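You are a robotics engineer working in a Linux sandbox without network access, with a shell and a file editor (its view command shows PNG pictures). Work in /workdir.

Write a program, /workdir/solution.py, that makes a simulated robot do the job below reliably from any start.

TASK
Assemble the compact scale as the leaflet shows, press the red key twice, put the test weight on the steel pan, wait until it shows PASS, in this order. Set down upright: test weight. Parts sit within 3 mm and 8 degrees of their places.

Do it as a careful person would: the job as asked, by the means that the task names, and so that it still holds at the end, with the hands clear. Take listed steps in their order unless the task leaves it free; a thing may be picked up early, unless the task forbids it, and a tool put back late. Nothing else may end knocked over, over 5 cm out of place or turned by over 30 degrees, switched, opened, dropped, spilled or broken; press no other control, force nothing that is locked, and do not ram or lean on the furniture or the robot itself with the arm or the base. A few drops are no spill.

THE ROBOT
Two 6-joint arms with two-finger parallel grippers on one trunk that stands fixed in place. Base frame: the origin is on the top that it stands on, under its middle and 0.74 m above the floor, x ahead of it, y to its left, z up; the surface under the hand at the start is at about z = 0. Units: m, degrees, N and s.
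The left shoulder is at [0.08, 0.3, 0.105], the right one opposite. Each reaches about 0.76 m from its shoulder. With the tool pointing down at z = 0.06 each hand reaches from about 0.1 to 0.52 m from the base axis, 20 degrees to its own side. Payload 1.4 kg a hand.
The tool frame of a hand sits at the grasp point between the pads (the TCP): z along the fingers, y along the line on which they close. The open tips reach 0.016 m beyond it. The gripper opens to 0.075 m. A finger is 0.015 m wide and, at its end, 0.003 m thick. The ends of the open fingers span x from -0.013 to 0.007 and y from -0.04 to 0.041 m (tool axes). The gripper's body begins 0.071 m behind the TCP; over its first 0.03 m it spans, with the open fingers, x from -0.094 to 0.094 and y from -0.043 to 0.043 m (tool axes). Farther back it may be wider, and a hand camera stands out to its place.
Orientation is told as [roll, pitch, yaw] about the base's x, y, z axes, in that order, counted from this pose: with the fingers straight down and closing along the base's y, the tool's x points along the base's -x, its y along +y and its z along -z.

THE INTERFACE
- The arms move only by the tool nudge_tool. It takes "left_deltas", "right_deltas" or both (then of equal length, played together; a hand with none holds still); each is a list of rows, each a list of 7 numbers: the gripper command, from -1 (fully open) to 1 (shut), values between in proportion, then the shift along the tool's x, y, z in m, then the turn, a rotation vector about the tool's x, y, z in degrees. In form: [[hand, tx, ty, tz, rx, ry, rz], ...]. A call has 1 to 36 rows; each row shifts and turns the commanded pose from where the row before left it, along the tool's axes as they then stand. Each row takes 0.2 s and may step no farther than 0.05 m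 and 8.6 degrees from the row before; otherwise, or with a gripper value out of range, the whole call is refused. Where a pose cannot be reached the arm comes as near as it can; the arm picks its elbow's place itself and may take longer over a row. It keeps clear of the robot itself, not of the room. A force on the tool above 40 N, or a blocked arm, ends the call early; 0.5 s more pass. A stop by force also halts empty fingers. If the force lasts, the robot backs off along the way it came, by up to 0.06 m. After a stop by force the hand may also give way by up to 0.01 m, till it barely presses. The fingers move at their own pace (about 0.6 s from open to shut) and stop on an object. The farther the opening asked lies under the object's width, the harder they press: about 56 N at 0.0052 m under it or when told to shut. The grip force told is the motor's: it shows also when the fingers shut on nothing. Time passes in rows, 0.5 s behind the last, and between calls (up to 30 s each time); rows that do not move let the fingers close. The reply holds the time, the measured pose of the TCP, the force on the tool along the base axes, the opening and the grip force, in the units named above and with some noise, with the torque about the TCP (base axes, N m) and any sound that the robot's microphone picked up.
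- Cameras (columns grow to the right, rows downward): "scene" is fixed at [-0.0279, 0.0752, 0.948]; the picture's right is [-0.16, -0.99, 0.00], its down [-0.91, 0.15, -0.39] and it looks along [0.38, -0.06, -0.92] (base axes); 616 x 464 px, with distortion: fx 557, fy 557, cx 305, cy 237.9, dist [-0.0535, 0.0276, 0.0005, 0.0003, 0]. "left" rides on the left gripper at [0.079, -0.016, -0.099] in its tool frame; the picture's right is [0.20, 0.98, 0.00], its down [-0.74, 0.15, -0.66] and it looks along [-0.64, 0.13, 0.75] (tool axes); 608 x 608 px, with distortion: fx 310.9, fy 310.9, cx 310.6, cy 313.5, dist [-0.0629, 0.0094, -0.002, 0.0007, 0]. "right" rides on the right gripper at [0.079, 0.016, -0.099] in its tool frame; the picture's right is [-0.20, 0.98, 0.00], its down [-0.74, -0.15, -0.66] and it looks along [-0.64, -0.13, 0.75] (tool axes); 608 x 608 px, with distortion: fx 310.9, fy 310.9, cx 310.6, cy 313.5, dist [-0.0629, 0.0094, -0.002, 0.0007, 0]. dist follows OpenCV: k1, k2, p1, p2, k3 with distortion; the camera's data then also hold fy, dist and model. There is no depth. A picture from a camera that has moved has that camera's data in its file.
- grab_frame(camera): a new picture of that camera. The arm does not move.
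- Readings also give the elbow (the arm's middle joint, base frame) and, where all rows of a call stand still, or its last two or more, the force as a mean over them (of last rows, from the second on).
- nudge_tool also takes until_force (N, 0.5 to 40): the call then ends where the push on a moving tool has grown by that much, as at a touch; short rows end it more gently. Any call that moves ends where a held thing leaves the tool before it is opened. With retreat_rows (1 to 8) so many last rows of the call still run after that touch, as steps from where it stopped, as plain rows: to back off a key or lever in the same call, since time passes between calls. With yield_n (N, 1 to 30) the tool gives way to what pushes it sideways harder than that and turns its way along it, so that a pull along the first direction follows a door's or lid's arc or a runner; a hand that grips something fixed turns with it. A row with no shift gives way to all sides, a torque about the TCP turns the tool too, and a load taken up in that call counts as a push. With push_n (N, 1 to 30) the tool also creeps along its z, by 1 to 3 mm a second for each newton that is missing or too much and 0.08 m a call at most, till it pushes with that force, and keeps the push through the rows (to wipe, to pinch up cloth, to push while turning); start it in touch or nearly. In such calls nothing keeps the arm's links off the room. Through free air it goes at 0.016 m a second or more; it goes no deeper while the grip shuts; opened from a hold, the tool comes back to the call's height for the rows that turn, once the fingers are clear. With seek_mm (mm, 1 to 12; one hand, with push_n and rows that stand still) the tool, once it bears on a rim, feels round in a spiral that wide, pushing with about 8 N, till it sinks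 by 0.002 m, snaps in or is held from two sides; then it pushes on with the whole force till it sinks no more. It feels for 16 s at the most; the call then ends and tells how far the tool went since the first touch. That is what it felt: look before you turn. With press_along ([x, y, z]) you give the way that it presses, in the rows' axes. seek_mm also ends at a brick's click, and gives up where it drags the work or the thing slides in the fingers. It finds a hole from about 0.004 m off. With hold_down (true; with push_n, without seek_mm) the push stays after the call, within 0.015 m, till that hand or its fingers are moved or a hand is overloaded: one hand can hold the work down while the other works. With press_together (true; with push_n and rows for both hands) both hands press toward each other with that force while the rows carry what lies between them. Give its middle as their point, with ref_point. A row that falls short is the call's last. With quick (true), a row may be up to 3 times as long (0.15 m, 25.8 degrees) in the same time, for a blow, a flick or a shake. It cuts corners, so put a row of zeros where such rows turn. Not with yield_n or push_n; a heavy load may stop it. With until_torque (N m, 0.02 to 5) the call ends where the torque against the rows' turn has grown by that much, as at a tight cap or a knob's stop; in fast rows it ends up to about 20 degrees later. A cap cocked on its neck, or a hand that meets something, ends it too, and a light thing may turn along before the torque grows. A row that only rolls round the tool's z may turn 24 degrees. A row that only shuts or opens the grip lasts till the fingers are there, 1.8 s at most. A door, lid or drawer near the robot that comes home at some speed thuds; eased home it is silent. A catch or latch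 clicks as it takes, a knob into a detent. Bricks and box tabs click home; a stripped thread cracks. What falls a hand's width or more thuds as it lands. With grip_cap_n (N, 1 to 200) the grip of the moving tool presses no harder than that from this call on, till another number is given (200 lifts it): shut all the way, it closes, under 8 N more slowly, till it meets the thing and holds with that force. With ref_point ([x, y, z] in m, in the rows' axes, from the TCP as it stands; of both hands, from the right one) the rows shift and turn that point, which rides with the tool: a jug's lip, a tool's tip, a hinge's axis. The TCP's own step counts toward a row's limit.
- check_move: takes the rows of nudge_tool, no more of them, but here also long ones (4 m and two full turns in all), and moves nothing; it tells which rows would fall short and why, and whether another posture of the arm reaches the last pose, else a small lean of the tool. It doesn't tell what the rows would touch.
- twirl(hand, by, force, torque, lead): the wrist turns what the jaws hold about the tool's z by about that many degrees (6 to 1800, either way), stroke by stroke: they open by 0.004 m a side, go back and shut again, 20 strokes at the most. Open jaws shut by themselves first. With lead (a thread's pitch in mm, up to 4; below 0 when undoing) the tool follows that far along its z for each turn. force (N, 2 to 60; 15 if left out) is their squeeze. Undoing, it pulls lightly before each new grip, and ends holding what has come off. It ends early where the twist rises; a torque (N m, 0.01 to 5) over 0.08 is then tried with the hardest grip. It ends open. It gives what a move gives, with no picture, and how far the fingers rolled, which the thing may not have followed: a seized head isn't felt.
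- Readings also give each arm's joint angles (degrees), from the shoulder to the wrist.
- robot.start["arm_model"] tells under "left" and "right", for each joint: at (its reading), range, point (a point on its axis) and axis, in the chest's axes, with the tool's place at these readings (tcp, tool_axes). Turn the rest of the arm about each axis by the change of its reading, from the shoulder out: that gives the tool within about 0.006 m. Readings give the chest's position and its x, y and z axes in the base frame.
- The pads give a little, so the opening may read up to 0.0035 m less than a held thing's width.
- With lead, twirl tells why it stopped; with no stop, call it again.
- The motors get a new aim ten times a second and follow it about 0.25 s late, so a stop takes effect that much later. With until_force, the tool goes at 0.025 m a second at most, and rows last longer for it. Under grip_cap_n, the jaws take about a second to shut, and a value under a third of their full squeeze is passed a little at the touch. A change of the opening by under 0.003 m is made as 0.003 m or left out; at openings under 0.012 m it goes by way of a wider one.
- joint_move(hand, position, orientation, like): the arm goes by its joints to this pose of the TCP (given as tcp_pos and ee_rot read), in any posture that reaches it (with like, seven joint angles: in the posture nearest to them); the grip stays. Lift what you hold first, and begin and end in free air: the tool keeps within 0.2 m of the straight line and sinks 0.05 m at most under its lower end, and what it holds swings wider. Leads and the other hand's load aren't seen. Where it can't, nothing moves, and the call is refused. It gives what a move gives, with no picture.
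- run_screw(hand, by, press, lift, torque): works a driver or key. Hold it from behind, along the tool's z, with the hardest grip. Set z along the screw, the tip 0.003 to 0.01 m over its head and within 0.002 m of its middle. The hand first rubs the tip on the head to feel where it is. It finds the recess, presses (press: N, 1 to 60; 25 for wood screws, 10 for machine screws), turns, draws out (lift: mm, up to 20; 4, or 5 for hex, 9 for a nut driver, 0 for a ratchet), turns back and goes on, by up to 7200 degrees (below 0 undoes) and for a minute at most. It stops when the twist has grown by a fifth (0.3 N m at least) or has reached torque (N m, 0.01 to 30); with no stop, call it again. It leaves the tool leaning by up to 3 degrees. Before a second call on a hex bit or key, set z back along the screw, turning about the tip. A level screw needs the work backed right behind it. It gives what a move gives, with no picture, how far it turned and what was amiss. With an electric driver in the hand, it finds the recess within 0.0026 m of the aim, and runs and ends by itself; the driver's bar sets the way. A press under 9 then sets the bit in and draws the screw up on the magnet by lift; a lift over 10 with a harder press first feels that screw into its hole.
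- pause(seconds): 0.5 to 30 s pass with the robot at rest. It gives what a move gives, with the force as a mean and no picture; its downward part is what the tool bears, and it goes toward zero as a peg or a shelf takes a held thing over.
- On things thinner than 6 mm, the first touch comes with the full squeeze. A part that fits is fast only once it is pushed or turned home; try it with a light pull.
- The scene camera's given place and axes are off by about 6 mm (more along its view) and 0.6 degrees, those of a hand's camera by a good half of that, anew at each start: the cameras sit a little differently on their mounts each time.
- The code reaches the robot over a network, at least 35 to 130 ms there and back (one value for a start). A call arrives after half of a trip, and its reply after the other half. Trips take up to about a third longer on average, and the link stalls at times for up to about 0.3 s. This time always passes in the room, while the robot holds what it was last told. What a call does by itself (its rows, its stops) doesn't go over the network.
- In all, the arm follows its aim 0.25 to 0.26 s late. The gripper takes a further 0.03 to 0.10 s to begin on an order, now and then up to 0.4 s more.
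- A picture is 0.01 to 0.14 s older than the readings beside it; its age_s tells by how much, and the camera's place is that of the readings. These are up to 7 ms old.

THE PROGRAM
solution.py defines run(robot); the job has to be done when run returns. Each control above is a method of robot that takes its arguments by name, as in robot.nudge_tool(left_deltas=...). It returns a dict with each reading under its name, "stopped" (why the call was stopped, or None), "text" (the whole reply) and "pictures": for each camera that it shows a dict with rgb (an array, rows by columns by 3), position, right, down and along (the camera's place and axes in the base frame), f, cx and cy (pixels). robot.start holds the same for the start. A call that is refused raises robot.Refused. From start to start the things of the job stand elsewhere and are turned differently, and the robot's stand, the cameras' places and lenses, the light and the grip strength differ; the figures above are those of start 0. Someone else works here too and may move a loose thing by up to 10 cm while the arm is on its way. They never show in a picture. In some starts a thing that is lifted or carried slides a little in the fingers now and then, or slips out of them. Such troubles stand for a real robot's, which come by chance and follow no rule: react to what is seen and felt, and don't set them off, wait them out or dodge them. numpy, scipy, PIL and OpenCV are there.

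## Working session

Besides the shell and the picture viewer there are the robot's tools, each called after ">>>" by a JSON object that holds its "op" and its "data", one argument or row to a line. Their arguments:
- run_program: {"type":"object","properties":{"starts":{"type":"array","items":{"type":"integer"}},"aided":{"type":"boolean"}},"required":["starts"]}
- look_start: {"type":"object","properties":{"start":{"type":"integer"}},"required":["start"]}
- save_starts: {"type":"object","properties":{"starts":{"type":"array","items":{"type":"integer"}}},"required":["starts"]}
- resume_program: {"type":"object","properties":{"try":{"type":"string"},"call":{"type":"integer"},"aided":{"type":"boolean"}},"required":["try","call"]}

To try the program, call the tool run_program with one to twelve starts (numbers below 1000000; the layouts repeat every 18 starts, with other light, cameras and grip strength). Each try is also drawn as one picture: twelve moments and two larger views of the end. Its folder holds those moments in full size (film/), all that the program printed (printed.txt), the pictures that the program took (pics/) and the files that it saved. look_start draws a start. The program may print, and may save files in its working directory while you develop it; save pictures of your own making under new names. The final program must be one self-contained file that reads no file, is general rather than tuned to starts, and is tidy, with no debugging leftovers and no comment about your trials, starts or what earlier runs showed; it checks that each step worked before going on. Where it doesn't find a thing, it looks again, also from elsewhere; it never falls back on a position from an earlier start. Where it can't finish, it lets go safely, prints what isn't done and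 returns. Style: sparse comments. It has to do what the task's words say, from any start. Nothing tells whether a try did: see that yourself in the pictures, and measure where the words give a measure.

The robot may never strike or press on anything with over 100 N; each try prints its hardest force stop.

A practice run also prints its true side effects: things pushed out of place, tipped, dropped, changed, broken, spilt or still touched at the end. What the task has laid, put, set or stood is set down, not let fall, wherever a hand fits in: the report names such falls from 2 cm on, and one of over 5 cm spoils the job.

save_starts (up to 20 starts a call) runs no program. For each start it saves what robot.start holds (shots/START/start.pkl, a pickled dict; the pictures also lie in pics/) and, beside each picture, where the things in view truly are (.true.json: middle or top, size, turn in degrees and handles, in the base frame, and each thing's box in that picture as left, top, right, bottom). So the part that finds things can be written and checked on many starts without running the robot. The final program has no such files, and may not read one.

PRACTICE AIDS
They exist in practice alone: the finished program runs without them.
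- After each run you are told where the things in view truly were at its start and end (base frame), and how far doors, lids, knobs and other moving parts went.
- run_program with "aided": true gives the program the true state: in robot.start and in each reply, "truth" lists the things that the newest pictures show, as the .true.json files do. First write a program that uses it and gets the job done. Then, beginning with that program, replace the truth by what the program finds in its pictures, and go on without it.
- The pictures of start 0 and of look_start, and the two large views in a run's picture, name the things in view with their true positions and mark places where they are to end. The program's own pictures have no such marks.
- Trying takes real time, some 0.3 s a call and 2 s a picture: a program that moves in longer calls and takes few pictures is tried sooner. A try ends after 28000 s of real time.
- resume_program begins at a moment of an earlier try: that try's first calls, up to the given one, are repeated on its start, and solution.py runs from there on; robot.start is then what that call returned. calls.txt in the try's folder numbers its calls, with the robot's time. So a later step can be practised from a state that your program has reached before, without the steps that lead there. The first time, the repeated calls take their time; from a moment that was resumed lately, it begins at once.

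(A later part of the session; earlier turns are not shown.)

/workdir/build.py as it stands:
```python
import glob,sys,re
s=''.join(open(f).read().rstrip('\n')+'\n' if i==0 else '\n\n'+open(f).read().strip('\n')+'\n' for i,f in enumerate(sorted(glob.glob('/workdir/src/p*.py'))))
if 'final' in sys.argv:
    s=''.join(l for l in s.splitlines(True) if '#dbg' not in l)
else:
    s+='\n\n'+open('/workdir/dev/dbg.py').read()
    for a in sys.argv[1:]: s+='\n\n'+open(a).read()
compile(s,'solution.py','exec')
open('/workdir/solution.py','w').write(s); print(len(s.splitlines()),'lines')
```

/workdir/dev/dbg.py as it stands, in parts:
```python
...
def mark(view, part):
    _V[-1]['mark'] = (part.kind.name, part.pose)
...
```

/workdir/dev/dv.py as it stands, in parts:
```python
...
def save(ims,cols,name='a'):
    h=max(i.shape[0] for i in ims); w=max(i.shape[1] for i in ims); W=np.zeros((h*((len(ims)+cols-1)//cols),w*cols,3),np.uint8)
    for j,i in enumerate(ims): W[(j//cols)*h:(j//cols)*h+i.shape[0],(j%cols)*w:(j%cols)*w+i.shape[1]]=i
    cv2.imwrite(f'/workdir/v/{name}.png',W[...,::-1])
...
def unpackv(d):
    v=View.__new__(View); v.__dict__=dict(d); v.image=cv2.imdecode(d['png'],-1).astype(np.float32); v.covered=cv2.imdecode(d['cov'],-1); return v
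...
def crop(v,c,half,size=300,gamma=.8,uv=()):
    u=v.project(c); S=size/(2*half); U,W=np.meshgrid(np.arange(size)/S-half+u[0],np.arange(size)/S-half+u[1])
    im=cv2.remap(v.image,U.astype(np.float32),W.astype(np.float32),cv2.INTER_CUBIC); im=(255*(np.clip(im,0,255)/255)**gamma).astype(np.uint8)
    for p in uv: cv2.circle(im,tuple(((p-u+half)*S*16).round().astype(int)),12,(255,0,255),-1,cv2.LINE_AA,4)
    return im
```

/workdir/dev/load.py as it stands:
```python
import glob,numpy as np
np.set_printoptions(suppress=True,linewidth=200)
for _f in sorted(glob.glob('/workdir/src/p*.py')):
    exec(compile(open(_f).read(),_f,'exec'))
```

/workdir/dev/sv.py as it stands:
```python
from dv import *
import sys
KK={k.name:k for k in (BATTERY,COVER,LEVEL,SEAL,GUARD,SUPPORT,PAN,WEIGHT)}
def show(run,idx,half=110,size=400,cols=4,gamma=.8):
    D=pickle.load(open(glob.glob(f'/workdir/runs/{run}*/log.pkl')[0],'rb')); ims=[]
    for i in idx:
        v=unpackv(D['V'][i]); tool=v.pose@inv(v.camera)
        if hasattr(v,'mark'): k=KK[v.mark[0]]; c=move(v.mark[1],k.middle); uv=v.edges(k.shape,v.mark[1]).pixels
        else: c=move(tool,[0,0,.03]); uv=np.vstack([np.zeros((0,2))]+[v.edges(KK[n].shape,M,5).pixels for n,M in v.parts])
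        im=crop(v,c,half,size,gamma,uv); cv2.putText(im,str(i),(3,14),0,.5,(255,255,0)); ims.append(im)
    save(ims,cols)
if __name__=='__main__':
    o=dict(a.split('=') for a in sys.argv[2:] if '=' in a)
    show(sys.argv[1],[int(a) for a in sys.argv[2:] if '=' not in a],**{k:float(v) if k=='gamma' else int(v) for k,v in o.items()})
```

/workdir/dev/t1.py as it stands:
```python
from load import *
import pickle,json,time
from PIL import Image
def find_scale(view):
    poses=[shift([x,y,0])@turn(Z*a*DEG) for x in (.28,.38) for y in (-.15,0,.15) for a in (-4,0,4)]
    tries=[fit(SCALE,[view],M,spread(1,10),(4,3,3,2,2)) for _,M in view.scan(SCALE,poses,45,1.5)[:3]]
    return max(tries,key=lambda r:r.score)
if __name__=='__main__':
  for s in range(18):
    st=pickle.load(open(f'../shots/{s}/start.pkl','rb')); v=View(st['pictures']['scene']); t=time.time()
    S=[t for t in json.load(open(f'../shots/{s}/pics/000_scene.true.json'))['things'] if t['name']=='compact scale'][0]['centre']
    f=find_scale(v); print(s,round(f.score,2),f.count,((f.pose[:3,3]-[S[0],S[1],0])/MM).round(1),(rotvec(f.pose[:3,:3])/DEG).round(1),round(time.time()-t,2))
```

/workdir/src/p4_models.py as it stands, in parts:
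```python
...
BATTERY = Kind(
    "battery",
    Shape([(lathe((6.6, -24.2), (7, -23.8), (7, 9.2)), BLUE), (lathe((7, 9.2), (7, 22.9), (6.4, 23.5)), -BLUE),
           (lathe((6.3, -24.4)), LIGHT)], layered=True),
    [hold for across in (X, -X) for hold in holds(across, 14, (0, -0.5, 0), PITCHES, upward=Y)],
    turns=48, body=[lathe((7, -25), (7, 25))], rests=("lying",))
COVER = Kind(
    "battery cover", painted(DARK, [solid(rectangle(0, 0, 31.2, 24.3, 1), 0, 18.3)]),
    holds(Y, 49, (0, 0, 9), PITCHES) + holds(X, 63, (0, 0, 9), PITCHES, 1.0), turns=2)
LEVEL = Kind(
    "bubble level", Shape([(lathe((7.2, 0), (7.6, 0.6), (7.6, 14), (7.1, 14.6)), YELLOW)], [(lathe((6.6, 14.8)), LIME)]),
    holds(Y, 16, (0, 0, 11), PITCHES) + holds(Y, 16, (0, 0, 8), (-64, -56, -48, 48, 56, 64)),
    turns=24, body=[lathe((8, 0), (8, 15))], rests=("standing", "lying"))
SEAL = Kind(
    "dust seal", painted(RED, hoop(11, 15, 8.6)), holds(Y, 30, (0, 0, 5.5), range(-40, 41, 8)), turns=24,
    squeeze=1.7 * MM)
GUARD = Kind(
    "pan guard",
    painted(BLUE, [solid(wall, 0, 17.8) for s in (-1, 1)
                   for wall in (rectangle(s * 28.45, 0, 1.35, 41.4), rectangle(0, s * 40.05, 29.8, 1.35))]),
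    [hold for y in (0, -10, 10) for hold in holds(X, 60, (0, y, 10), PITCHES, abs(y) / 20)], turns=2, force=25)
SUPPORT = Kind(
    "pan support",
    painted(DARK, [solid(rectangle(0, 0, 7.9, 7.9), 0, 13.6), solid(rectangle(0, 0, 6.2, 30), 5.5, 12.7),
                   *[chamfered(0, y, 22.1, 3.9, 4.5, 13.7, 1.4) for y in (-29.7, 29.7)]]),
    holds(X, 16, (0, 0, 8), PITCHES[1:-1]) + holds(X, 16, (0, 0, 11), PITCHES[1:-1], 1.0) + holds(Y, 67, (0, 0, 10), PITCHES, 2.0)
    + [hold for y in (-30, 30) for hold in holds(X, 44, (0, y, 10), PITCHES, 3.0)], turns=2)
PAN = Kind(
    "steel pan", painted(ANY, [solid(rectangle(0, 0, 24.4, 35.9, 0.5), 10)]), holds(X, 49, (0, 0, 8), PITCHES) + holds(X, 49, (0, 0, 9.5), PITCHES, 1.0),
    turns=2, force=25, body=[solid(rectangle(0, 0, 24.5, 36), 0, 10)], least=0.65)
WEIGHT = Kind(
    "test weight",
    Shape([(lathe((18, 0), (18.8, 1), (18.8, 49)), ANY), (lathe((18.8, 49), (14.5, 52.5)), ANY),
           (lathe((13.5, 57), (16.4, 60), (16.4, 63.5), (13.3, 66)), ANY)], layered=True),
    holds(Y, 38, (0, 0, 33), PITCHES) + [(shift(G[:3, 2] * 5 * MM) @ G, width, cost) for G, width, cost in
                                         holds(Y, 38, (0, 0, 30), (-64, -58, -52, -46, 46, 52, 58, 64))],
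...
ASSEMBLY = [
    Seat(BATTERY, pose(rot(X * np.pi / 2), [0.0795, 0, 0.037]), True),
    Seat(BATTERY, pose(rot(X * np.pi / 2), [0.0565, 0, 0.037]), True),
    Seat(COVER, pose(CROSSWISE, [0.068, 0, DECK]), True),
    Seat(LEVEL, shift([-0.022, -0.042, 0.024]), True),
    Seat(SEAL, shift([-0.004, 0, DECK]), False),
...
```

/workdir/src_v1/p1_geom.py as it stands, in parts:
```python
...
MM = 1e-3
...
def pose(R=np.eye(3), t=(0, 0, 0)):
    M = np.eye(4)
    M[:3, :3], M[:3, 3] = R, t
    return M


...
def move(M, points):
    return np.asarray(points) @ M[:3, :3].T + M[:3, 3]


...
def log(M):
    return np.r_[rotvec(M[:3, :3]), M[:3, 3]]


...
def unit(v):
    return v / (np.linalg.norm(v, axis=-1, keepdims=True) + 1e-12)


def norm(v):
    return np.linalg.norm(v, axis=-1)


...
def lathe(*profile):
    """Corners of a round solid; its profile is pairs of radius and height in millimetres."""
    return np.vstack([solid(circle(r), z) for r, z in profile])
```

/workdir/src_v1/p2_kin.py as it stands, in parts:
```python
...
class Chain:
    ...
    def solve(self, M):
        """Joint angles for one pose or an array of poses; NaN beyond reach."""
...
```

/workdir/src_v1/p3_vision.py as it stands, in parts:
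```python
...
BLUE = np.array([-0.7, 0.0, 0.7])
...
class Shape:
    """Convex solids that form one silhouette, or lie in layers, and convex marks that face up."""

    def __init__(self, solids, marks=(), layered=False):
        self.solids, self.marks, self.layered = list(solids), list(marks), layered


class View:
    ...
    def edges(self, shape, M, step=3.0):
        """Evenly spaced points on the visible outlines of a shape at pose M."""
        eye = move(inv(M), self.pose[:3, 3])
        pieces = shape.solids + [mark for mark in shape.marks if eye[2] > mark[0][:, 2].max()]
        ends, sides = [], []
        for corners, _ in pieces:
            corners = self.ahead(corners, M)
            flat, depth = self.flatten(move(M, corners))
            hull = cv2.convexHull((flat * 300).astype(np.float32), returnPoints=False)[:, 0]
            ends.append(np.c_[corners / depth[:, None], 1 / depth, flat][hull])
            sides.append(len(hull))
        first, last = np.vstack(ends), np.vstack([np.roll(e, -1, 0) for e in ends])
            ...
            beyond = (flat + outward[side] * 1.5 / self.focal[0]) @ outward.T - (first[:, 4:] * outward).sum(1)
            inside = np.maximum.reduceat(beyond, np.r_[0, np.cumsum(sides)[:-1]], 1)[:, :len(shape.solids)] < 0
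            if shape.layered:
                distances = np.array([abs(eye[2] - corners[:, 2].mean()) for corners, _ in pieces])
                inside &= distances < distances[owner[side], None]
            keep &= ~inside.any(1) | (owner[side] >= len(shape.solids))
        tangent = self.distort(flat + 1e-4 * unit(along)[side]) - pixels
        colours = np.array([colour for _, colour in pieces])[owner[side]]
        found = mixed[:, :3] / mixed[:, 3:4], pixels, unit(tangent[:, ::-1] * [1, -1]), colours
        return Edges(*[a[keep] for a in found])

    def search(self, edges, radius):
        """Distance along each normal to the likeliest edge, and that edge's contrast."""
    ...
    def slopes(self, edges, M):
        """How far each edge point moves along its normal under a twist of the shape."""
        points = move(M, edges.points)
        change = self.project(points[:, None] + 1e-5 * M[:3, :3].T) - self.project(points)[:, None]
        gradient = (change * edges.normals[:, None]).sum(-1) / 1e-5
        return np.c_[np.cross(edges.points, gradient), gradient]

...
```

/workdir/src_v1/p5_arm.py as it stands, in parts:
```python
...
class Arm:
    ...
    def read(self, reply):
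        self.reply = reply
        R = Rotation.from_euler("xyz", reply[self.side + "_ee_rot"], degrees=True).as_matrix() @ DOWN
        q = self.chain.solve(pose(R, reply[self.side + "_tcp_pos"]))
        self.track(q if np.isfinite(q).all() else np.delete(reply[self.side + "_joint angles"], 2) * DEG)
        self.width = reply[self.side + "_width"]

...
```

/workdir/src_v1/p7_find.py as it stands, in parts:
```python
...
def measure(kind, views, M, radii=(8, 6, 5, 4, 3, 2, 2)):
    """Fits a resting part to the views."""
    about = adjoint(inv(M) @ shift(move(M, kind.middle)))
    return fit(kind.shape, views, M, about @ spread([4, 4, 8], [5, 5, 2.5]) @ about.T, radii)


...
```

```bash
cd /workdir; grep -vE "align|cal |inspect|hover|off " runs/016_start2/log.txt | cut -c1-190 | sed -n '10,200p' | grep -vE "held|down|shut" | head -90
```

```text
c69 v21 PLAN battery right 0.88 False 0.01 [79.5 0.0 37.0] [0.0 -0.0 -1.0]
c71 v21 PLAN battery right 1.03 False 0.01 [79.5 0.0 37.0] [0.1 -0.1 -1.0]
c73 v21 PLAN battery right 1.67 False 0.01 [79.5 0.0 37.0] [0.2 -0.3 -0.9]
c75 v21 PLAN battery right 3.03 False 0.01 [79.5 0.0 37.0] [0.2 -0.3 -0.9]
c99 v25 lowered [-0.3 0.4 4.5] [0.6 -0.0 -0.2] [2.3 -1.1 3.9]
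c100 v25 push 4 [-0.8 -0.5 0.6] [0.4 -0.0 -0.3] [0.8 -0.7 5.0] None
c101 v25 SAYS ['heard: snap'] ['heard']
c101 v25 push 8 [-0.8 -1.3 -1.7] [0.3 -0.0 -0.2] [0.2 0.1 8.9] None
c102 v25 push 12 [-0.6 -1.9 -2.9] [0.1 -0.0 -0.4] [-0.3 0.5 13.4] None
c103 v25 push 17 [-0.3 -2.8 -4.7] [-0.3 -0.0 -0.6] [0.0 -0.1 19.2] None
c104 v25 push 23 [-2.1 -3.8 -7.8] [-0.6 0.0 -0.6] [0.5 1.0 24.3] None
c106 v26 pushed -0.39
c114 v28 SEATED battery 0.64 [-0.1 -0.3 0.3] [1.5 -0.0 -0.5] err[-0.6 -0.3 1.3] tilt 13
c122 v30 PLAN battery left 3.42 False 0.01 [56.5 0.0 37.0] [0.2 0.1 -1.0]
c142 v33 lowered [0.4 -1.2 3.6] [-0.2 -0.0 0.3] [1.2 -0.7 3.3]
c143 v33 push 4 [0.1 -1.3 1.8] [-0.2 -0.0 0.1] [-4.1 3.9 4.3] None
c144 v33 SAYS ['heard: snap'] ['heard']
c144 v33 push 8 [-0.4 -1.2 -3.6] [-0.1 -0.0 0.1] [1.7 -1.8 8.9] None
c145 v33 push 12 [-1.0 -1.2 -5.2] [-0.1 -0.0 0.1] [-2.2 1.9 12.7] None
c146 v33 push 17 [-1.9 -0.9 -6.3] [-0.2 -0.0 0.0] [-1.3 0.8 17.2] None
c147 v33 push 23 [-3.8 0.4 -9.6] [0.2 0.0 -0.0] [-1.9 1.3 22.6] None
c149 v34 pushed -1.11
c157 v36 SEATED battery 0.66 [0.0 -0.7 -0.4] [0.2 -0.0 -0.5] err[-0.5 -0.7 0.6] tilt 59
c163 v38 PLAN battery cover left 2.09 False 0.05 [68.0 0.0 30.0] [0.4 0.1 -0.9]
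c190 v43 lowered [0.3 0.2 1.2] [-0.2 0.1 0.1] [5.1 -3.9 5.2]
c191 v43 push 4 [-0.5 0.1 -0.3] [-0.2 0.0 0.3] [0.7 -0.2 4.4] None
c192 v43 push 8 [-0.6 0.7 -1.9] [-0.0 0.1 0.5] [-0.4 1.5 8.6] None
c193 v43 SAYS ['heard: snap'] ['heard']
c193 v43 push 12 [-0.9 0.7 -3.7] [-0.1 0.1 0.4] [0.8 -0.6 12.6] None
c194 v43 push 17 [-1.4 1.0 -5.2] [-0.1 0.1 0.5] [2.4 0.2 19.0] None
c195 v43 push 23 [-3.8 2.4 -8.9] [0.2 0.6 0.4] [1.2 -0.4 24.0] None
c197 v44 pushed -0.65
c198 v44 !! nudge_tool None [('left hand out of reach, approached as far as the arm can', "row 1 (row 1: the arm can't take that pose from this posture; short by 0.0 m and 3.0 degrees)")]
c198 v44 SAYS ["left hand out of reach, approached as far as the arm can: row 1 (row 1: the arm can't take that pose from this posture; short by 0.0 m and 3.0 degrees"] []
c205 v46 SEATED battery cover 0.74 [-0.5 -0.0 -1.1] [-0.5 1.8 0.0] err[0.5 -0.0 0.1] tilt 0
c213 v48 PLAN bubble level right 0.73 False 0.02 [-22.0 -42.0 24.0] [-0.0 -0.0 -1.0]
c227 v49 ASTRAY the fingers missed the bubble level
c261 v59 found pan guard 0.86 err[0.6 -0.4 0.4] tilt 0
c261 v59 found dust seal 0.93 err[-0.0 0.6 -0.8] tilt 0
c261 v59 found pan support 0.87 err[0.0 -0.4 1.0] tilt 0
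c261 v59 found steel pan 0.99 err[0.4 -0.1 -1.0] tilt 0
c261 v59 found bubble level 0.85 err[-0.1 0.8 0.6] tilt 0
c261 v59 found test weight 0.56 err[0.0 -0.2 0.5] tilt 0
c267 v61 PLAN bubble level right 0.72 False 0.02 [-22.0 -42.0 24.0] [-0.0 -0.0 -1.0]
c289 v65 lowered [0.2 -1.1 2.5] [-0.0 -0.3 -0.0] [0.7 -0.2 -0.1]
c290 v65 push 4 [0.5 -0.7 -1.5] [0.1 -0.6 -0.0] [-2.6 -2.4 2.3] None
c291 v65 push 8 [0.9 -0.6 -2.1] [0.2 -0.8 -0.0] [2.2 1.6 9.7] None
c292 v65 push 12 [1.1 -0.7 -2.5] [0.2 -0.9 -0.0] [3.0 1.6 13.1] None
c293 v65 push 17 [0.8 -1.1 -3.4] [0.2 -1.0 -0.0] [1.3 0.9 17.4] None
c294 v65 push 23 [0.7 -1.3 -4.0] [0.1 -0.9 -0.0] [1.3 0.6 23.5] None
c296 v66 pushed -0.58
c304 v68 SEATED bubble level 0.76 [0.6 -0.0 0.7] [-0.5 0.1 0.0] err[1.6 -0.0 0.2] tilt 0
c312 v70 PLAN dust seal left 0.70 False 0.03 [-4.0 0.0 30.0] [0.0 0.0 -1.0]
c330 v73 lowered [-1.8 1.1 -0.3] [0.1 0.4 0.0] [0.9 -1.5 0.1]
c331 v73 push 3.00 [-3.1 3.9 -4.8] [0.9 0.6 0.0] [-5.0 4.9 -1.7] None
c333 v74 pushed -3.58
c341 v76 SEATED dust seal 0.00 [1.5 0.1 -0.1] [0.5 -0.6 0.0] err[7.5 -258.9 20.2] tilt 0
c349 v78 PLAN pan guard right 1.90 False 0.06 [-4.0 0.0 30.0] [0.3 -0.3 -0.9]
c371 v82 lowered [-0.6 0.1 0.9] [0.2 -0.0 -0.1] [-0.7 -1.5 0.1]
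c372 v82 push 3.00 [-1.1 0.0 -0.8] [0.2 0.3 0.0] [0.6 0.1 3.3] None
c374 v83 pushed -0.27
c382 v85 SEATED pan guard 0.56 [0.3 -0.1 -0.3] [-0.4 0.1 -0.1] err[1.3 -0.1 0.6] tilt 0
c388 v87 PLAN pan support right 0.79 False 0.02 [-4.0 0.0 39.0] [-0.0 -0.0 -1.0]
c413 v91 lowered [0.8 0.3 2.5] [0.0 -0.3 -0.2] [0.7 0.4 2.3]
c414 v91 push 4 [0.7 -0.0 1.9] [0.3 -0.8 -0.2] [1.2 -0.1 5.2] None
c415 v91 push 8 [0.9 -0.4 1.1] [0.2 -0.8 -0.1] [0.8 1.0 9.2] None
c416 v91 push 12 [1.1 -0.6 0.1] [0.3 -1.1 -0.1] [1.4 1.3 13.9] None
c417 v91 SAYS ['heard: snap'] ['heard']
c417 v91 push 17 [1.0 -0.8 -1.3] [0.2 -1.0 -0.2] [1.2 2.4 15.9] None
c418 v91 push 23 [1.3 -0.8 -2.7] [0.2 -1.1 -0.2] [-1.4 0.0 21.6] None
c420 v92 pushed 0.72
c428 v94 SEATED pan support 0.37 [-1.9 -0.7 3.3] [0.0 2.0 -0.1] err[-0.9 -0.7 3.2] tilt 0
c434 v96 PLAN steel pan right 0.17 False 0.05 [-4.0 0.0 44.0] [-0.0 -0.0 -1.0]
c453 v99 lowered [0.1 0.2 1.7] [-0.0 -0.0 -0.4] [2.1 1.5 0.6]
c454 v99 push 3.00 [0.1 0.2 1.0] [-0.0 -0.0 -0.4] [0.8 1.6 3.6] None
c456 v100 pushed 1.67
c464 v102 SEATED steel pan 0.84 [-0.4 0.6 2.3] [4.4 0.2 -0.1] err[0.6 0.6 1.3] tilt 0
c476 v105 SAYS ['heard: click'] ['heard']
c476 v105 pressing 4 [-0.9 1.1 -5.7] [0.5 0.1 4.7]
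c477 v105 pressed 4
c490 v109 SAYS ['heard: click'] ['heard']
c490 v109 pressing 7 [0.3 1.6 -6.1] [0.6 1.2 7.4]
c491 v109 pressed 7
c508 v115 PLAN test weight right 0.12 False 0.04 [-4.0 0.0 54.0] [-0.0 -0.1 -1.0]
c532 v120 lowered [-0.1 0.1 1.4] [0.2 -0.3 -0.0] [-0.4 1.3 -3.8]
c533 v120 push 8.00 [-0.1 -0.3 0.4] [0.1 -0.3 -0.0] [1.7 1.7 5.8] None
c535 v121 pushed 1.82
c543 v123 SEATED test weight 0.69 [-0.2 -0.1 2.3] [-0.2 0.8 0.0] err[0.8 -0.1 1.3] tilt 0
```

View /workdir/runs/016_start2/film.png

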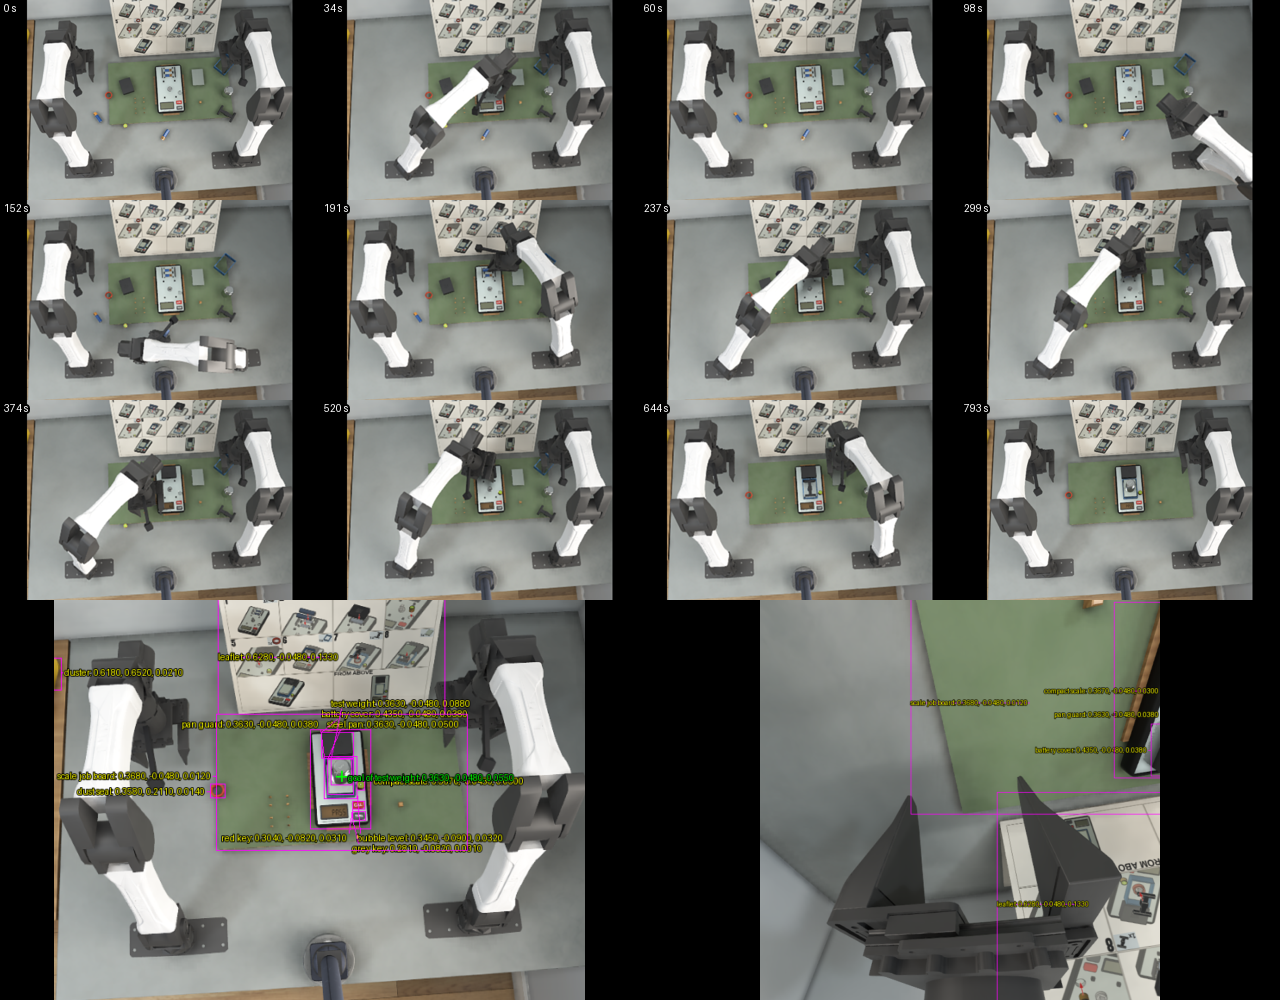

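```bash
cd /workdir; grep -E "^c(21[3-9]|22[0-7]|26[7-9]|27[0-9]|28[0-9]|31[2-9]|32[0-9]|33[0-3]) " runs/016_start2/log.txt | grep -v align | cut -c1-170; echo; grep -E "down|shut" runs/016_start2/log.txt | cut -c1-100 | paste - - ; echo; grep -vE "align|cal |inspect|hover|found" runs/016_start3/log.txt | cut -c1-170 | head -75
```

```text
c213 v48 inspect dust seal 0.92 59 [2.8 1.8 -1.4] err[2.8 2.0 -2.0] tilt 0
c213 v48 inspect bubble level 0.82 115 [0.1 -0.1 -0.1] err[-0.0 0.6 0.1] tilt 0
c213 v48 PLAN bubble level right 0.73 False 0.02 [-22.0 -42.0 24.0] [-0.0 -0.0 -1.0]
c222 v49 hover True 0.72 47 [-0.0 0.0 -0.1] [0.5 0.8 1.8]
c224 v49 down [1.0 0.1 0.0 0.8 -2.8 -7.3]
c225 v49 shut 0.00 16.00 12.50
c227 v49 ASTRAY the fingers missed the bubble level
c267 v61 inspect dust seal 0.93 164 [0.9 0.5 0.0] err[0.9 1.1 -0.8] tilt 0
c267 v61 inspect bubble level 0.87 121 [0.1 -0.3 -0.7] err[0.0 0.5 -0.1] tilt 0
c267 v61 PLAN bubble level right 0.72 False 0.02 [-22.0 -42.0 24.0] [-0.0 -0.0 -1.0]
c276 v62 hover True 0.77 49 [-0.2 -0.1 -0.0] [1.5 0.1 3.7]
c278 v62 down [-0.1 -0.1 0.0 0.2 0.4 0.3]
c279 v62 shut 14.40 16.00 33.00
c281 v63 held True 1.00 0.77 23 [-0.1 -0.2 -0.0 0.3 0.6 0.2] 14.40 err[-1.0 0.0 -1.1] tilt 0
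c285 v64 held True 0.91 0.97 30 [0.0 -1.5 -0.0 0.1 0.4 0.0] 14.40 err[2.2 0.1 -1.0] tilt 0
c285 v64 off [1.2 0.1 0.5] [0.2 1.5 0.0]
c288 v65 held True 0.92 1.00 31 [0.0 -0.5 -0.0 0.0 0.1 0.0] 14.40 err[1.7 -0.2 -1.4] tilt 2
c288 v65 off [0.7 -0.2 0.1] [0.0 0.6 0.0]
c289 v65 lowered [0.2 -1.1 2.5] [-0.0 -0.3 -0.0] [0.7 -0.2 -0.1]
c312 v70 inspect dust seal 0.94 233 [0.1 -0.3 0.4] err[0.0 0.3 -0.4] tilt 0
c312 v70 PLAN dust seal left 0.70 False 0.03 [-4.0 0.0 30.0] [0.0 0.0 -1.0]
c318 v71 hover True 0.98 120 [0.1 0.4 -0.3] [-0.7 0.1 -0.3]
c320 v71 down [0.3 -0.1 -0.1 0.1 -0.3 0.2]
c321 v71 shut 30.00 30.00 0.10
c323 v72 held True 0.98 0.02 2 [-0.0 -0.1 0.0 0.1 0.0 0.0] 30.00 err[2.2 0.3 22.7] tilt 0
c329 v73 held True 0.94 0.00 0 [-0.0 -0.0 0.0 0.0 0.0 -0.0] 30.00 err[6.5 -259.3 44.1] tilt 0
c329 v73 off [0.5 -0.3 -0.2] [-0.1 0.2 0.0]
c330 v73 lowered [-1.8 1.1 -0.3] [0.1 0.4 0.0] [0.9 -1.5 0.1]
c331 v73 push 3.00 [-3.1 3.9 -4.8] [0.9 0.6 0.0] [-5.0 4.9 -1.7] None
c333 v74 held True 0.91 0.00 0 [0.0 0.1 0.0 -0.0 0.0 0.0] 30.00 err[3.5 -255.7 16.7] tilt 0
c333 v74 pushed -3.58

c84 v22 down [-0.4 0.3 0.1 -0.2 0.9 1.2]	c85 v22 shut 12.90 14.00 33.20
c133 v31 down [0.0 0.0 -0.1 0.3 0.1 -0.2]	c134 v31 shut 12.90 14.00 32.80
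c171 v39 down [-0.1 -0.1 0.1 -1.9 0.6 -1.5]	c172 v39 shut 48.30 49.00 33.50
c224 v49 down [1.0 0.1 0.0 0.8 -2.8 -7.3]	c225 v49 shut 0.00 16.00 12.50
c278 v62 down [-0.1 -0.1 0.0 0.2 0.4 0.3]	c279 v62 shut 14.40 16.00 33.00
c320 v71 down [0.3 -0.1 -0.1 0.1 -0.3 0.2]	c321 v71 shut 30.00 30.00 0.10
c357 v79 down [0.2 0.1 -0.5 0.1 0.0 1.9]	c358 v79 shut 58.90 60.00 20.90
c398 v88 down [-0.2 0.1 0.0 -0.0 0.1 0.8]	c399 v88 shut 15.60 16.00 33.50
c442 v97 down [-0.2 -0.0 0.0 0.8 -0.3 0.7]	c443 v97 shut 48.30 49.00 22.90
c518 v117 down [-0.1 0.1 -0.4 0.2 0.3 0.3]	c519 v117 shut 37.20 38.00 55.90

c71 v21 PLAN battery left 1.01 False 0.01 [79.5 0.0 37.0] [-0.2 -0.0 -1.0]
c79 v22 down [0.1 -0.0 0.4 -0.5 0.3 0.5]
c80 v22 shut 13.00 14.00 38.80
c82 v23 held True 0.81 0.58 39 [0.0 0.2 0.0 0.5 0.1 0.2] 13.00 err[-0.7 -0.3 0.2] tilt 156
c88 v24 held True 0.92 0.41 27 [0.0 0.4 0.1 -0.0 0.3 0.1] 13.00 err[-0.1 -1.0 0.3] tilt 166
c88 v24 off [0.4 1.0 -1.3] [-0.2 -0.0 0.0]
c93 v25 held True 0.93 0.61 40 [-0.0 -0.0 -0.2 0.1 -0.3 -0.0] 13.00 err[-0.2 -1.4 -0.1] tilt 165
c93 v25 off [-1.7 0.6 -3.6] [0.4 0.0 -0.4]
c98 v26 held True 0.93 0.58 38 [-0.0 0.1 -0.0 0.1 -0.0 -0.1] 13.00 err[-0.3 -1.9 0.1] tilt 165
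c98 v26 off [-1.8 0.1 -1.4] [-0.1 -0.0 0.0]
c100 v27 held True 0.92 0.58 38 [-0.0 0.2 0.0 0.0 0.0 -0.0] 13.00 err[0.1 -1.2 -0.2] tilt 166
c100 v27 off [-0.4 -0.2 1.3] [-0.2 -0.0 -0.1]
c101 v27 lowered [0.7 -1.4 3.8] [-0.4 -0.0 -0.1] [2.2 -3.3 2.9]
c102 v27 push 4 [0.9 -1.3 0.3] [-0.3 -0.0 -0.1] [5.6 -5.7 6.3] None
c103 v27 SAYS ['heard: snap'] ['heard']
c103 v27 push 8 [0.2 -1.8 -2.5] [-0.4 -0.0 -0.1] [1.7 -0.5 10.1] None
c104 v27 push 12 [0.0 -2.1 -3.6] [-0.5 -0.0 -0.1] [1.5 -2.9 14.3] None
c105 v27 push 17 [-0.4 -2.2 -4.2] [-0.6 -0.0 -0.1] [-0.4 0.2 18.3] None
c106 v27 push 23 [-0.4 -2.1 -5.8] [-0.6 -0.0 -0.1] [-1.1 0.6 22.7] None
c108 v28 held True 0.92 0.58 37 [-0.0 0.3 0.0 0.4 -0.2 0.2] 13.00 err[-0.0 -2.0 -1.2] tilt 160
c108 v28 pushed -2.16
c116 v30 SEATED battery 0.64 [0.2 -0.0 0.3] [0.6 0.0 0.1] err[-0.3 -0.0 1.3] tilt 160
c122 v32 PLAN battery left 4.86 True 0.01 [22.0 116.0 16.0] [0.0 -0.0 -1.0]
c130 v33 down [0.1 0.1 0.1 1.1 0.4 0.5]
c131 v33 shut 13.00 14.00 38.70
c133 v34 held True 1.00 0.57 26 [0.0 0.1 0.1 -0.1 0.2 0.0] 13.00 err[0.3 0.4 -0.1] tilt 2
c137 v35 held True 0.94 0.51 23 [0.0 0.0 -0.1 -0.1 -0.0 0.1] 13.00 err[-0.2 0.0 0.1] tilt 4
c137 v35 off [-0.2 2.0 -1.9] [-0.1 0.1 0.2]
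c138 v35 lowered [0.6 0.9 0.3] [0.1 -0.1 -0.0] [-1.7 1.1 0.3]
c139 v35 push 3.00 [0.7 0.4 0.1] [0.0 -0.0 0.1] [2.4 -0.3 3.1] None
c141 v36 held True 0.93 0.54 25 [0.0 0.0 -0.1 -0.1 0.1 0.1] 13.00 err[-0.4 0.1 -0.4] tilt 5
c141 v36 pushed 0.64
c149 v38 PLAN battery left 2.83 False 0.01 [56.5 0.0 37.0] [0.0 0.1 -1.0]
c157 v39 down [0.1 0.1 0.1 -1.3 0.1 1.0]
c158 v39 shut 13.00 14.00 36.40
c160 v40 held True 0.93 0.56 38 [0.0 0.5 0.1 0.5 -0.0 0.4] 13.00 err[0.8 2.0 -1.0] tilt 12
c166 v41 held True 0.88 0.37 25 [0.1 0.6 0.5 -0.0 0.5 0.1] 13.00 err[-0.4 -2.2 -0.8] tilt 13
c166 v41 off [0.1 -0.2 -1.5] [-0.5 -0.0 0.6]
c167 v41 lowered [1.0 -0.6 6.6] [-0.6 -0.0 0.4] [-1.0 -0.5 3.1]
c168 v41 push 4 [0.6 -0.9 3.0] [-0.4 -0.0 -0.1] [1.6 -0.7 5.9] None
c169 v41 push 8 [0.5 -0.3 1.2] [-0.2 -0.0 -0.4] [1.0 -0.7 10.1] None
c170 v41 push 12 [-0.2 -1.8 0.5] [-0.2 -0.0 -0.6] [-2.3 1.9 14.9] None
c171 v41 push 17 [-0.6 -1.9 0.0] [-0.1 -0.0 -0.7] [-2.0 2.1 20.2] None
c172 v41 push 23 [-1.2 -1.6 -1.2] [0.0 -0.0 -0.7] [-1.1 1.1 24.1] None
c174 v42 held True 0.87 0.21 14 [-0.0 -0.2 -0.0 0.7 -0.1 0.3] 13.00 err[0.1 -2.7 -3.1] tilt 24
c174 v42 pushed 2.94
c182 v44 SEATED battery 0.39 [1.0 0.9 4.0] [6.4 -0.0 -1.5] err[0.5 -0.1 -2.0] tilt 24
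c188 v46 PLAN battery cover left 1.92 False 0.05 [68.0 0.0 30.0] [0.4 0.1 -0.9]
c196 v47 down [0.2 -0.3 0.3 -1.9 -1.4 1.1]
c197 v47 shut 48.40 49.00 34.80
c199 v48 held True 0.87 1.00 112 [0.1 -0.0 0.2 -0.6 0.1 0.5] 48.40 err[0.0 -0.1 0.9] tilt 0
c204 v49 held True 0.70 0.81 91 [-0.1 1.8 -0.1 -0.9 0.1 -0.3] 48.40 err[-0.3 0.6 0.0] tilt 0
c204 v49 off [0.7 -1.4 -2.1] [-1.9 -0.3 0.0]
c207 v50 held True 0.72 0.84 93 [-0.0 -1.7 0.0 0.9 -0.0 0.5] 48.40 err[-0.3 -0.4 0.4] tilt 2
c207 v50 off [-0.3 -0.4 0.3] [1.8 -0.0 0.1]
c211 v51 held True 0.69 0.69 77 [-0.0 -0.1 0.0 0.0 -0.0 0.1] 48.40 err[-0.3 0.2 0.6] tilt 0
c211 v51 off [-0.3 0.2 0.5] [-0.0 -0.1 -0.2]
c212 v51 lowered [0.6 0.0 10.3] [-0.1 -0.2 0.3] [1.0 0.2 5.8]
c216 v52 held True 0.70 0.76 84 [-0.1 0.0 -0.0 -0.1 -0.0 0.0] 48.40 err[-0.3 -0.3 0.7] tilt 0
c216 v52 off [-0.3 -0.3 0.6] [-0.2 0.0 -0.1]
c217 v52 lowered [-0.1 0.1 9.0] [-0.1 0.2 0.1] [1.9 -0.9 10.8]
c222 v53 held True 0.70 0.78 87 [-0.0 -0.0 -0.0 0.0 0.0 0.1] 48.40 err[-0.1 0.1 0.8] tilt 0
c222 v53 off [-0.1 0.1 0.7] [-0.2 0.0 -0.1]
c223 v53 lowered [0.2 -0.1 9.7] [-0.0 -0.1 0.4] [3.1 -0.5 9.0]
c228 v54 held True 0.71 1.00 111 [0.1 -0.2 -0.1 -0.1 0.0 0.1] 48.40 err[-0.6 0.5 -0.5] tilt 1
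c228 v54 off [0.4 0.5 -0.7] [0.3 0.1 -0.1]
c229 v54 lowered [1.0 -0.1 -0.2] [0.0 -0.3 -0.2] [0.3 0.1 2.3]
c230 v54 push 3.00 [0.7 -0.1 -0.5] [-0.1 -0.2 -0.3] [0.0 0.3 6.0] None
c232 v55 held True 0.70 0.99 109 [-0.0 -0.1 0.0 0.0 -0.0 0.0] 48.40 err[-0.6 1.2 0.2] tilt 0
c232 v55 pushed 0.05
c240 v57 PLAN battery cover left 0.84 False 0.05 [68.0 0.0 30.0] [0.1 -0.0 -1.0]
c250 v59 down [0.0 -0.1 -0.2 -1.6 -0.6 -1.7]
c251 v59 shut 48.40 49.00 35.60
c253 v60 held True 0.96 0.99 117 [-0.2 0.1 -0.3 -1.2 0.1 -0.2] 48.40 err[-0.2 0.3 0.6] tilt 0
c260 v61 held True 0.90 0.65 76 [0.1 -0.2 0.0 0.1 0.1 -0.1] 48.40 err[-0.2 -0.4 0.6] tilt 0
```

```bash
cd /workdir/dev; python3 -c "
import pickle
D=pickle.load(open('../runs/016_start2/log.pkl','rb'))
print(sorted({round(v['width']*1000,1) for v in D['V']}))"; sed -n '220,229p' ../runs/016_start2/calls.txt | cut -c1-260; grep -E "^c(21[3-9]|22[0-7]) " ../runs/016_start2/log.txt | grep align; python3 sv.py 016_start3 23 24 27 28 40 41 42 44 half=80 size=380 cols=4
```

```text
[0.0, 12.9, 14.4, 15.6, 28.1, 29.6, 30.0, 30.4, 37.2, 44.1, 48.3, 52.1, 58.9, 62.7, 74.5, 74.9]
220 354.1 s nudge_tool
221 355.4 s nudge_tool
222 355.5 s grab_frame
223 357.1 s nudge_tool
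224 358.5 s nudge_tool
225 360.1 s nudge_tool
226 361.2 s nudge_tool
227 363.1 s nudge_tool
228 363.4 s check_move
229 370.6 s nudge_tool
c217 v48    align [1.4 2.5 12.0] [0.8 0.4 -0.3]
c218 v48    align [1.1 -3.3 -4.1] [-0.5 -0.1 -0.1]
c219 v48    align [1.0 1.5 2.5] [0.1 -0.2 -0.1]
c220 v48    align [-0.6 -1.5 -1.5] [-0.3 0.2 -0.0]
```

View /workdir/v/a.png

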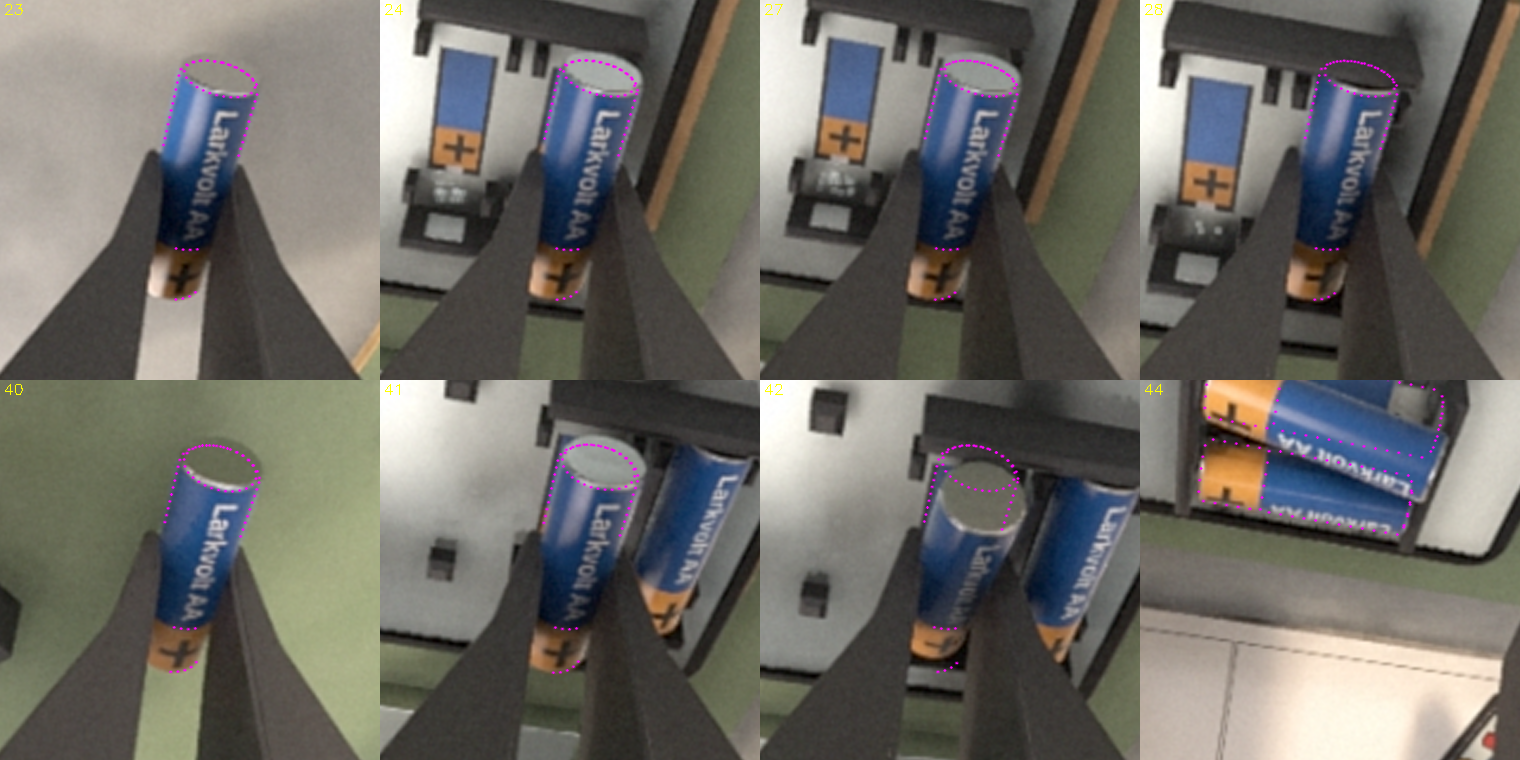

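```bash
cd /workdir/dev; cat > z1.py <<'E'
from dv import *
D=pickle.load(open('../runs/016_start3/log.pkl','rb')); ims=[]
for i in (29,30,31,32,37,38):
    v=unpackv(D['V'][i]); 
    M=ASSEMBLY[0].pose if i<31 else [m for n,m in v.parts if n=='battery' and abs(m[0,3]-.0795)>.005][0]
    ims.append(crop(v,M[:3,3],62,500,.8,np.zeros((0,2))))
save(ims,3)
E
python3 z1.py; sed -n '40,83p' dv.py | grep -A12 "def crop"
```

```text
def crop(v,c,half,size=300,gamma=.8,uv=()):
    u=v.project(c); S=size/(2*half); U,W=np.meshgrid(np.arange(size)/S-half+u[0],np.arange(size)/S-half+u[1])
    im=cv2.remap(v.image,U.astype(np.float32),W.astype(np.float32),cv2.INTER_CUBIC); im=(255*(np.clip(im,0,255)/255)**gamma).astype(np.uint8)
    for p in uv: cv2.circle(im,tuple(((p-u+half)*S*16).round().astype(int)),12,(255,0,255),-1,cv2.LINE_AA,4)
    return im
```

View /workdir/v/a.png

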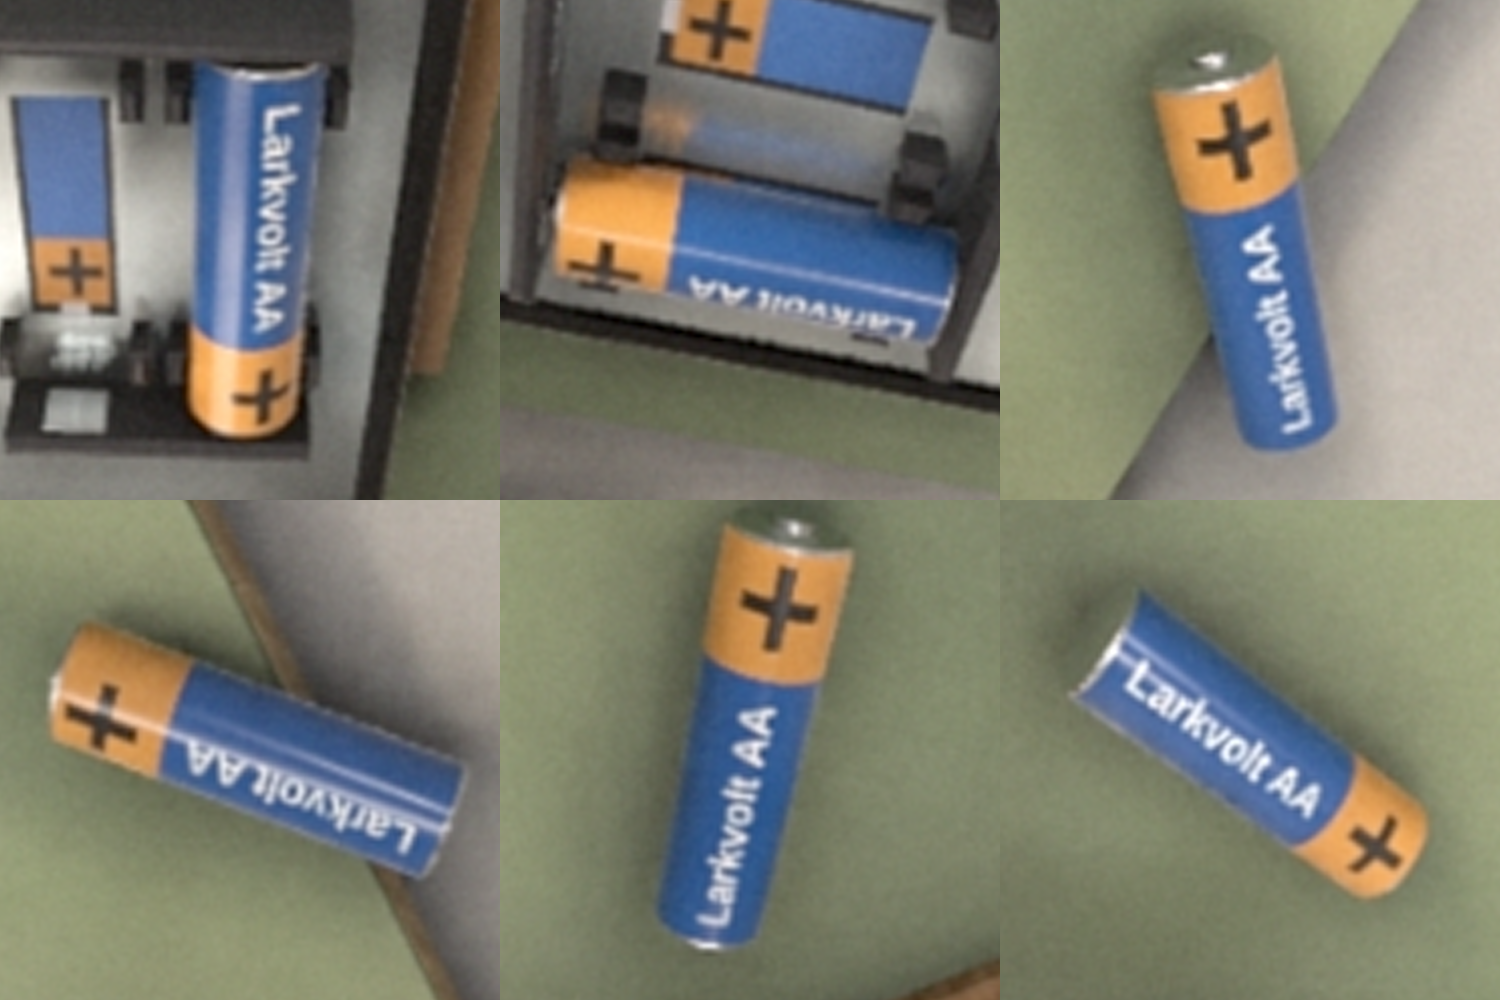

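```bash
cd /workdir; python3 - <<'E'
p='src/p3_vision.py'; s=open(p).read()
s=s.replace('''    """Convex solids that form one silhouette, or lie in layers, and convex marks that face up."""

    def __init__(self, solids, marks=(), layered=False):
        self.solids, self.marks, self.layered = list(solids), list(marks), layered
''','''    """Convex solids that form one silhouette, or lie in layers along z, and convex marks that face away from z = 0.

    Of a sleeve round the z axis only the side towards the camera counts.
    """

    def __init__(self, solids, marks=(), layered=False, sleeve=False):
        self.solids, self.marks, self.layered, self.sleeve = list(solids), list(marks), layered, sleeve
''')
s=s.replace("[mark for mark in shape.marks if eye[2] > mark[0][:, 2].max()]","[mark for mark in shape.marks if eye[2] / mark[0][-1, 2] > 1]")
s=s.replace('''        found = mixed[:, :3] / mixed[:, 3:4], pixels, unit(tangent[:, ::-1] * [1, -1]), colours
''','''        points = mixed[:, :3] / mixed[:, 3:4]
        if shape.sleeve:
            keep &= (unit(points[:, :2]) * unit((eye - points)[:, :2])).sum(1) > -0.15
        found = points, pixels, unit(tangent[:, ::-1] * [1, -1]), colours
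''')
open(p,'w').write(s)
E
python3 build.py; cd dev; cat load.py; cat > z2.py <<'E'
from dv import *
import sys
KK={k.name:k for k in (BATTERY,COVER,LEVEL,SEAL,GUARD,SUPPORT,PAN,WEIGHT)}
def sets(runs,name):
    out=[]
    for r in runs:
        D=pickle.load(open(f'../runs/{r}/log.pkl','rb')); L=open(f'../runs/{r}/log.txt').read().splitlines(); seen=set()
        for l in L:
            w=l.split(); i=int(w[1][1:])
            if i in seen or i+1>=len(D['V']): continue
            if w[2]=='PLAN' and name in l and (name!='battery' or 'cover' not in l) or w[2]=='SEATED' and name in l and (name!='battery' or 'cover' not in l):
                seen.add(i); vs=[unpackv(D['V'][j]) for j in (i-1,i)]
                c=move(vs[1].pose,unit(np.array([0,-.42,1]))*.165)
                M=min([m for n,m in vs[1].parts if n==name],key=lambda m:norm(m[:3,3]-c))
                tr=[t['centre']-D['S'] for t in D['V'][i]['truth'] or [] if t['name'].endswith(name)]
                out.append((r,w[2],vs,M,min(tr,key=lambda t:norm(t-M[:3,3])) if tr else None))
    return out
def bat(r,a,m,b):
    return Shape([(lathe((r,a),(r,m)),BLUE),(lathe((r,m),(r,b)),-BLUE)],[(lathe((r,a)),-BLUE),(lathe((r,b)),BLUE)],layered=True,sleeve=True)
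if __name__=='__main__':
    S=sets(['011_start8','016_start2','016_start3'],'battery'); print(len(S))
    p=np.array([7,-24.2,9.2,23.2])
    for it in range(4):
        H=np.zeros((4,4)); g=np.zeros(4); sc=[]
        for r,tag,vs,M,t in S:
            BATTERY.shape=sh=bat(*p); f=measure(BATTERY,vs,M)
            if f.score<.6: sc.append(0); continue
            sc.append(f.score); Js=[];os_=[];ws=[]
            for k,v in enumerate(vs):
                e=v.edges(sh,f.pose,1.5); o,st=v.search(e,2); J=v.slopes(e,f.pose); z=e.points[:,2]/MM
                G=J[:,3:]*MM; P=np.c_[(G[:,:2]*unit(e.points[:,:2])).sum(1),*[G[:,2]*(abs(z-q)<.05) for q in p[1:]]]
                Js.append(np.c_[P,J,np.kron(np.eye(2)[k],e.normals)]); os_.append(o); ws.append(np.clip(st/20,0,1)/(1+(o/.7)**2))
            J,o,w=map(np.concatenate,(Js,os_,ws)); A=(J.T*w)@J; b=(J.T*w)@o
            A[4:,4:]+=np.diag([1]*3+[1e4]*3+[8]*4); K=np.linalg.solve(A[4:,4:],np.c_[A[4:,:4],b[4:]])
            H+=A[:4,:4]-A[:4,4:]@K[:,:4]; g+=b[:4]-A[:4,4:]@K[:,4]
            if it==3: print(r,tag,round(f.score,2),(f.pose[:3,3]/MM).round(1),((f.pose[:3,3]-t)/MM).round(1),'ax',round(((f.pose[:3,3]-t)@f.pose[:3,2])/MM,1))
        H[2,2]+=1e6; p=p+np.linalg.solve(H,g); print(p.round(2),np.round(sc,2))
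E
python3 z2.py
```

```text
1455 lines
import glob,numpy as np
np.set_printoptions(suppress=True,linewidth=200)
for _f in sorted(glob.glob('/workdir/src/p*.py')):
    exec(compile(open(_f).read(),_f,'exec'))
13Traceback (most recent call last):
  File "/workdir/dev/z2.py", line 26, in <module>
    BATTERY.shape=sh=bat(*p); f=measure(BATTERY,vs,M)
                                ~~~~~~~^^^^^^^^^^^^^^
  File "/workdir/src/p7_find.py", line 114, in measure
    return fit(kind.shape, views, M, about @ spread([4, 4, 8], [5, 5, 2.5]) @ about.T, radii)
  File "/workdir/src/p3_vision.py", line 189, in fit
    edges = view.edges(shape, M)
  File "/workdir/src/p3_vision.py", line 116, in edges
    inside &= distances < distances[owner[side], None]
ValueError: operands could not be broadcast together with shapes (130,2) (130,3) (130,2) 
```

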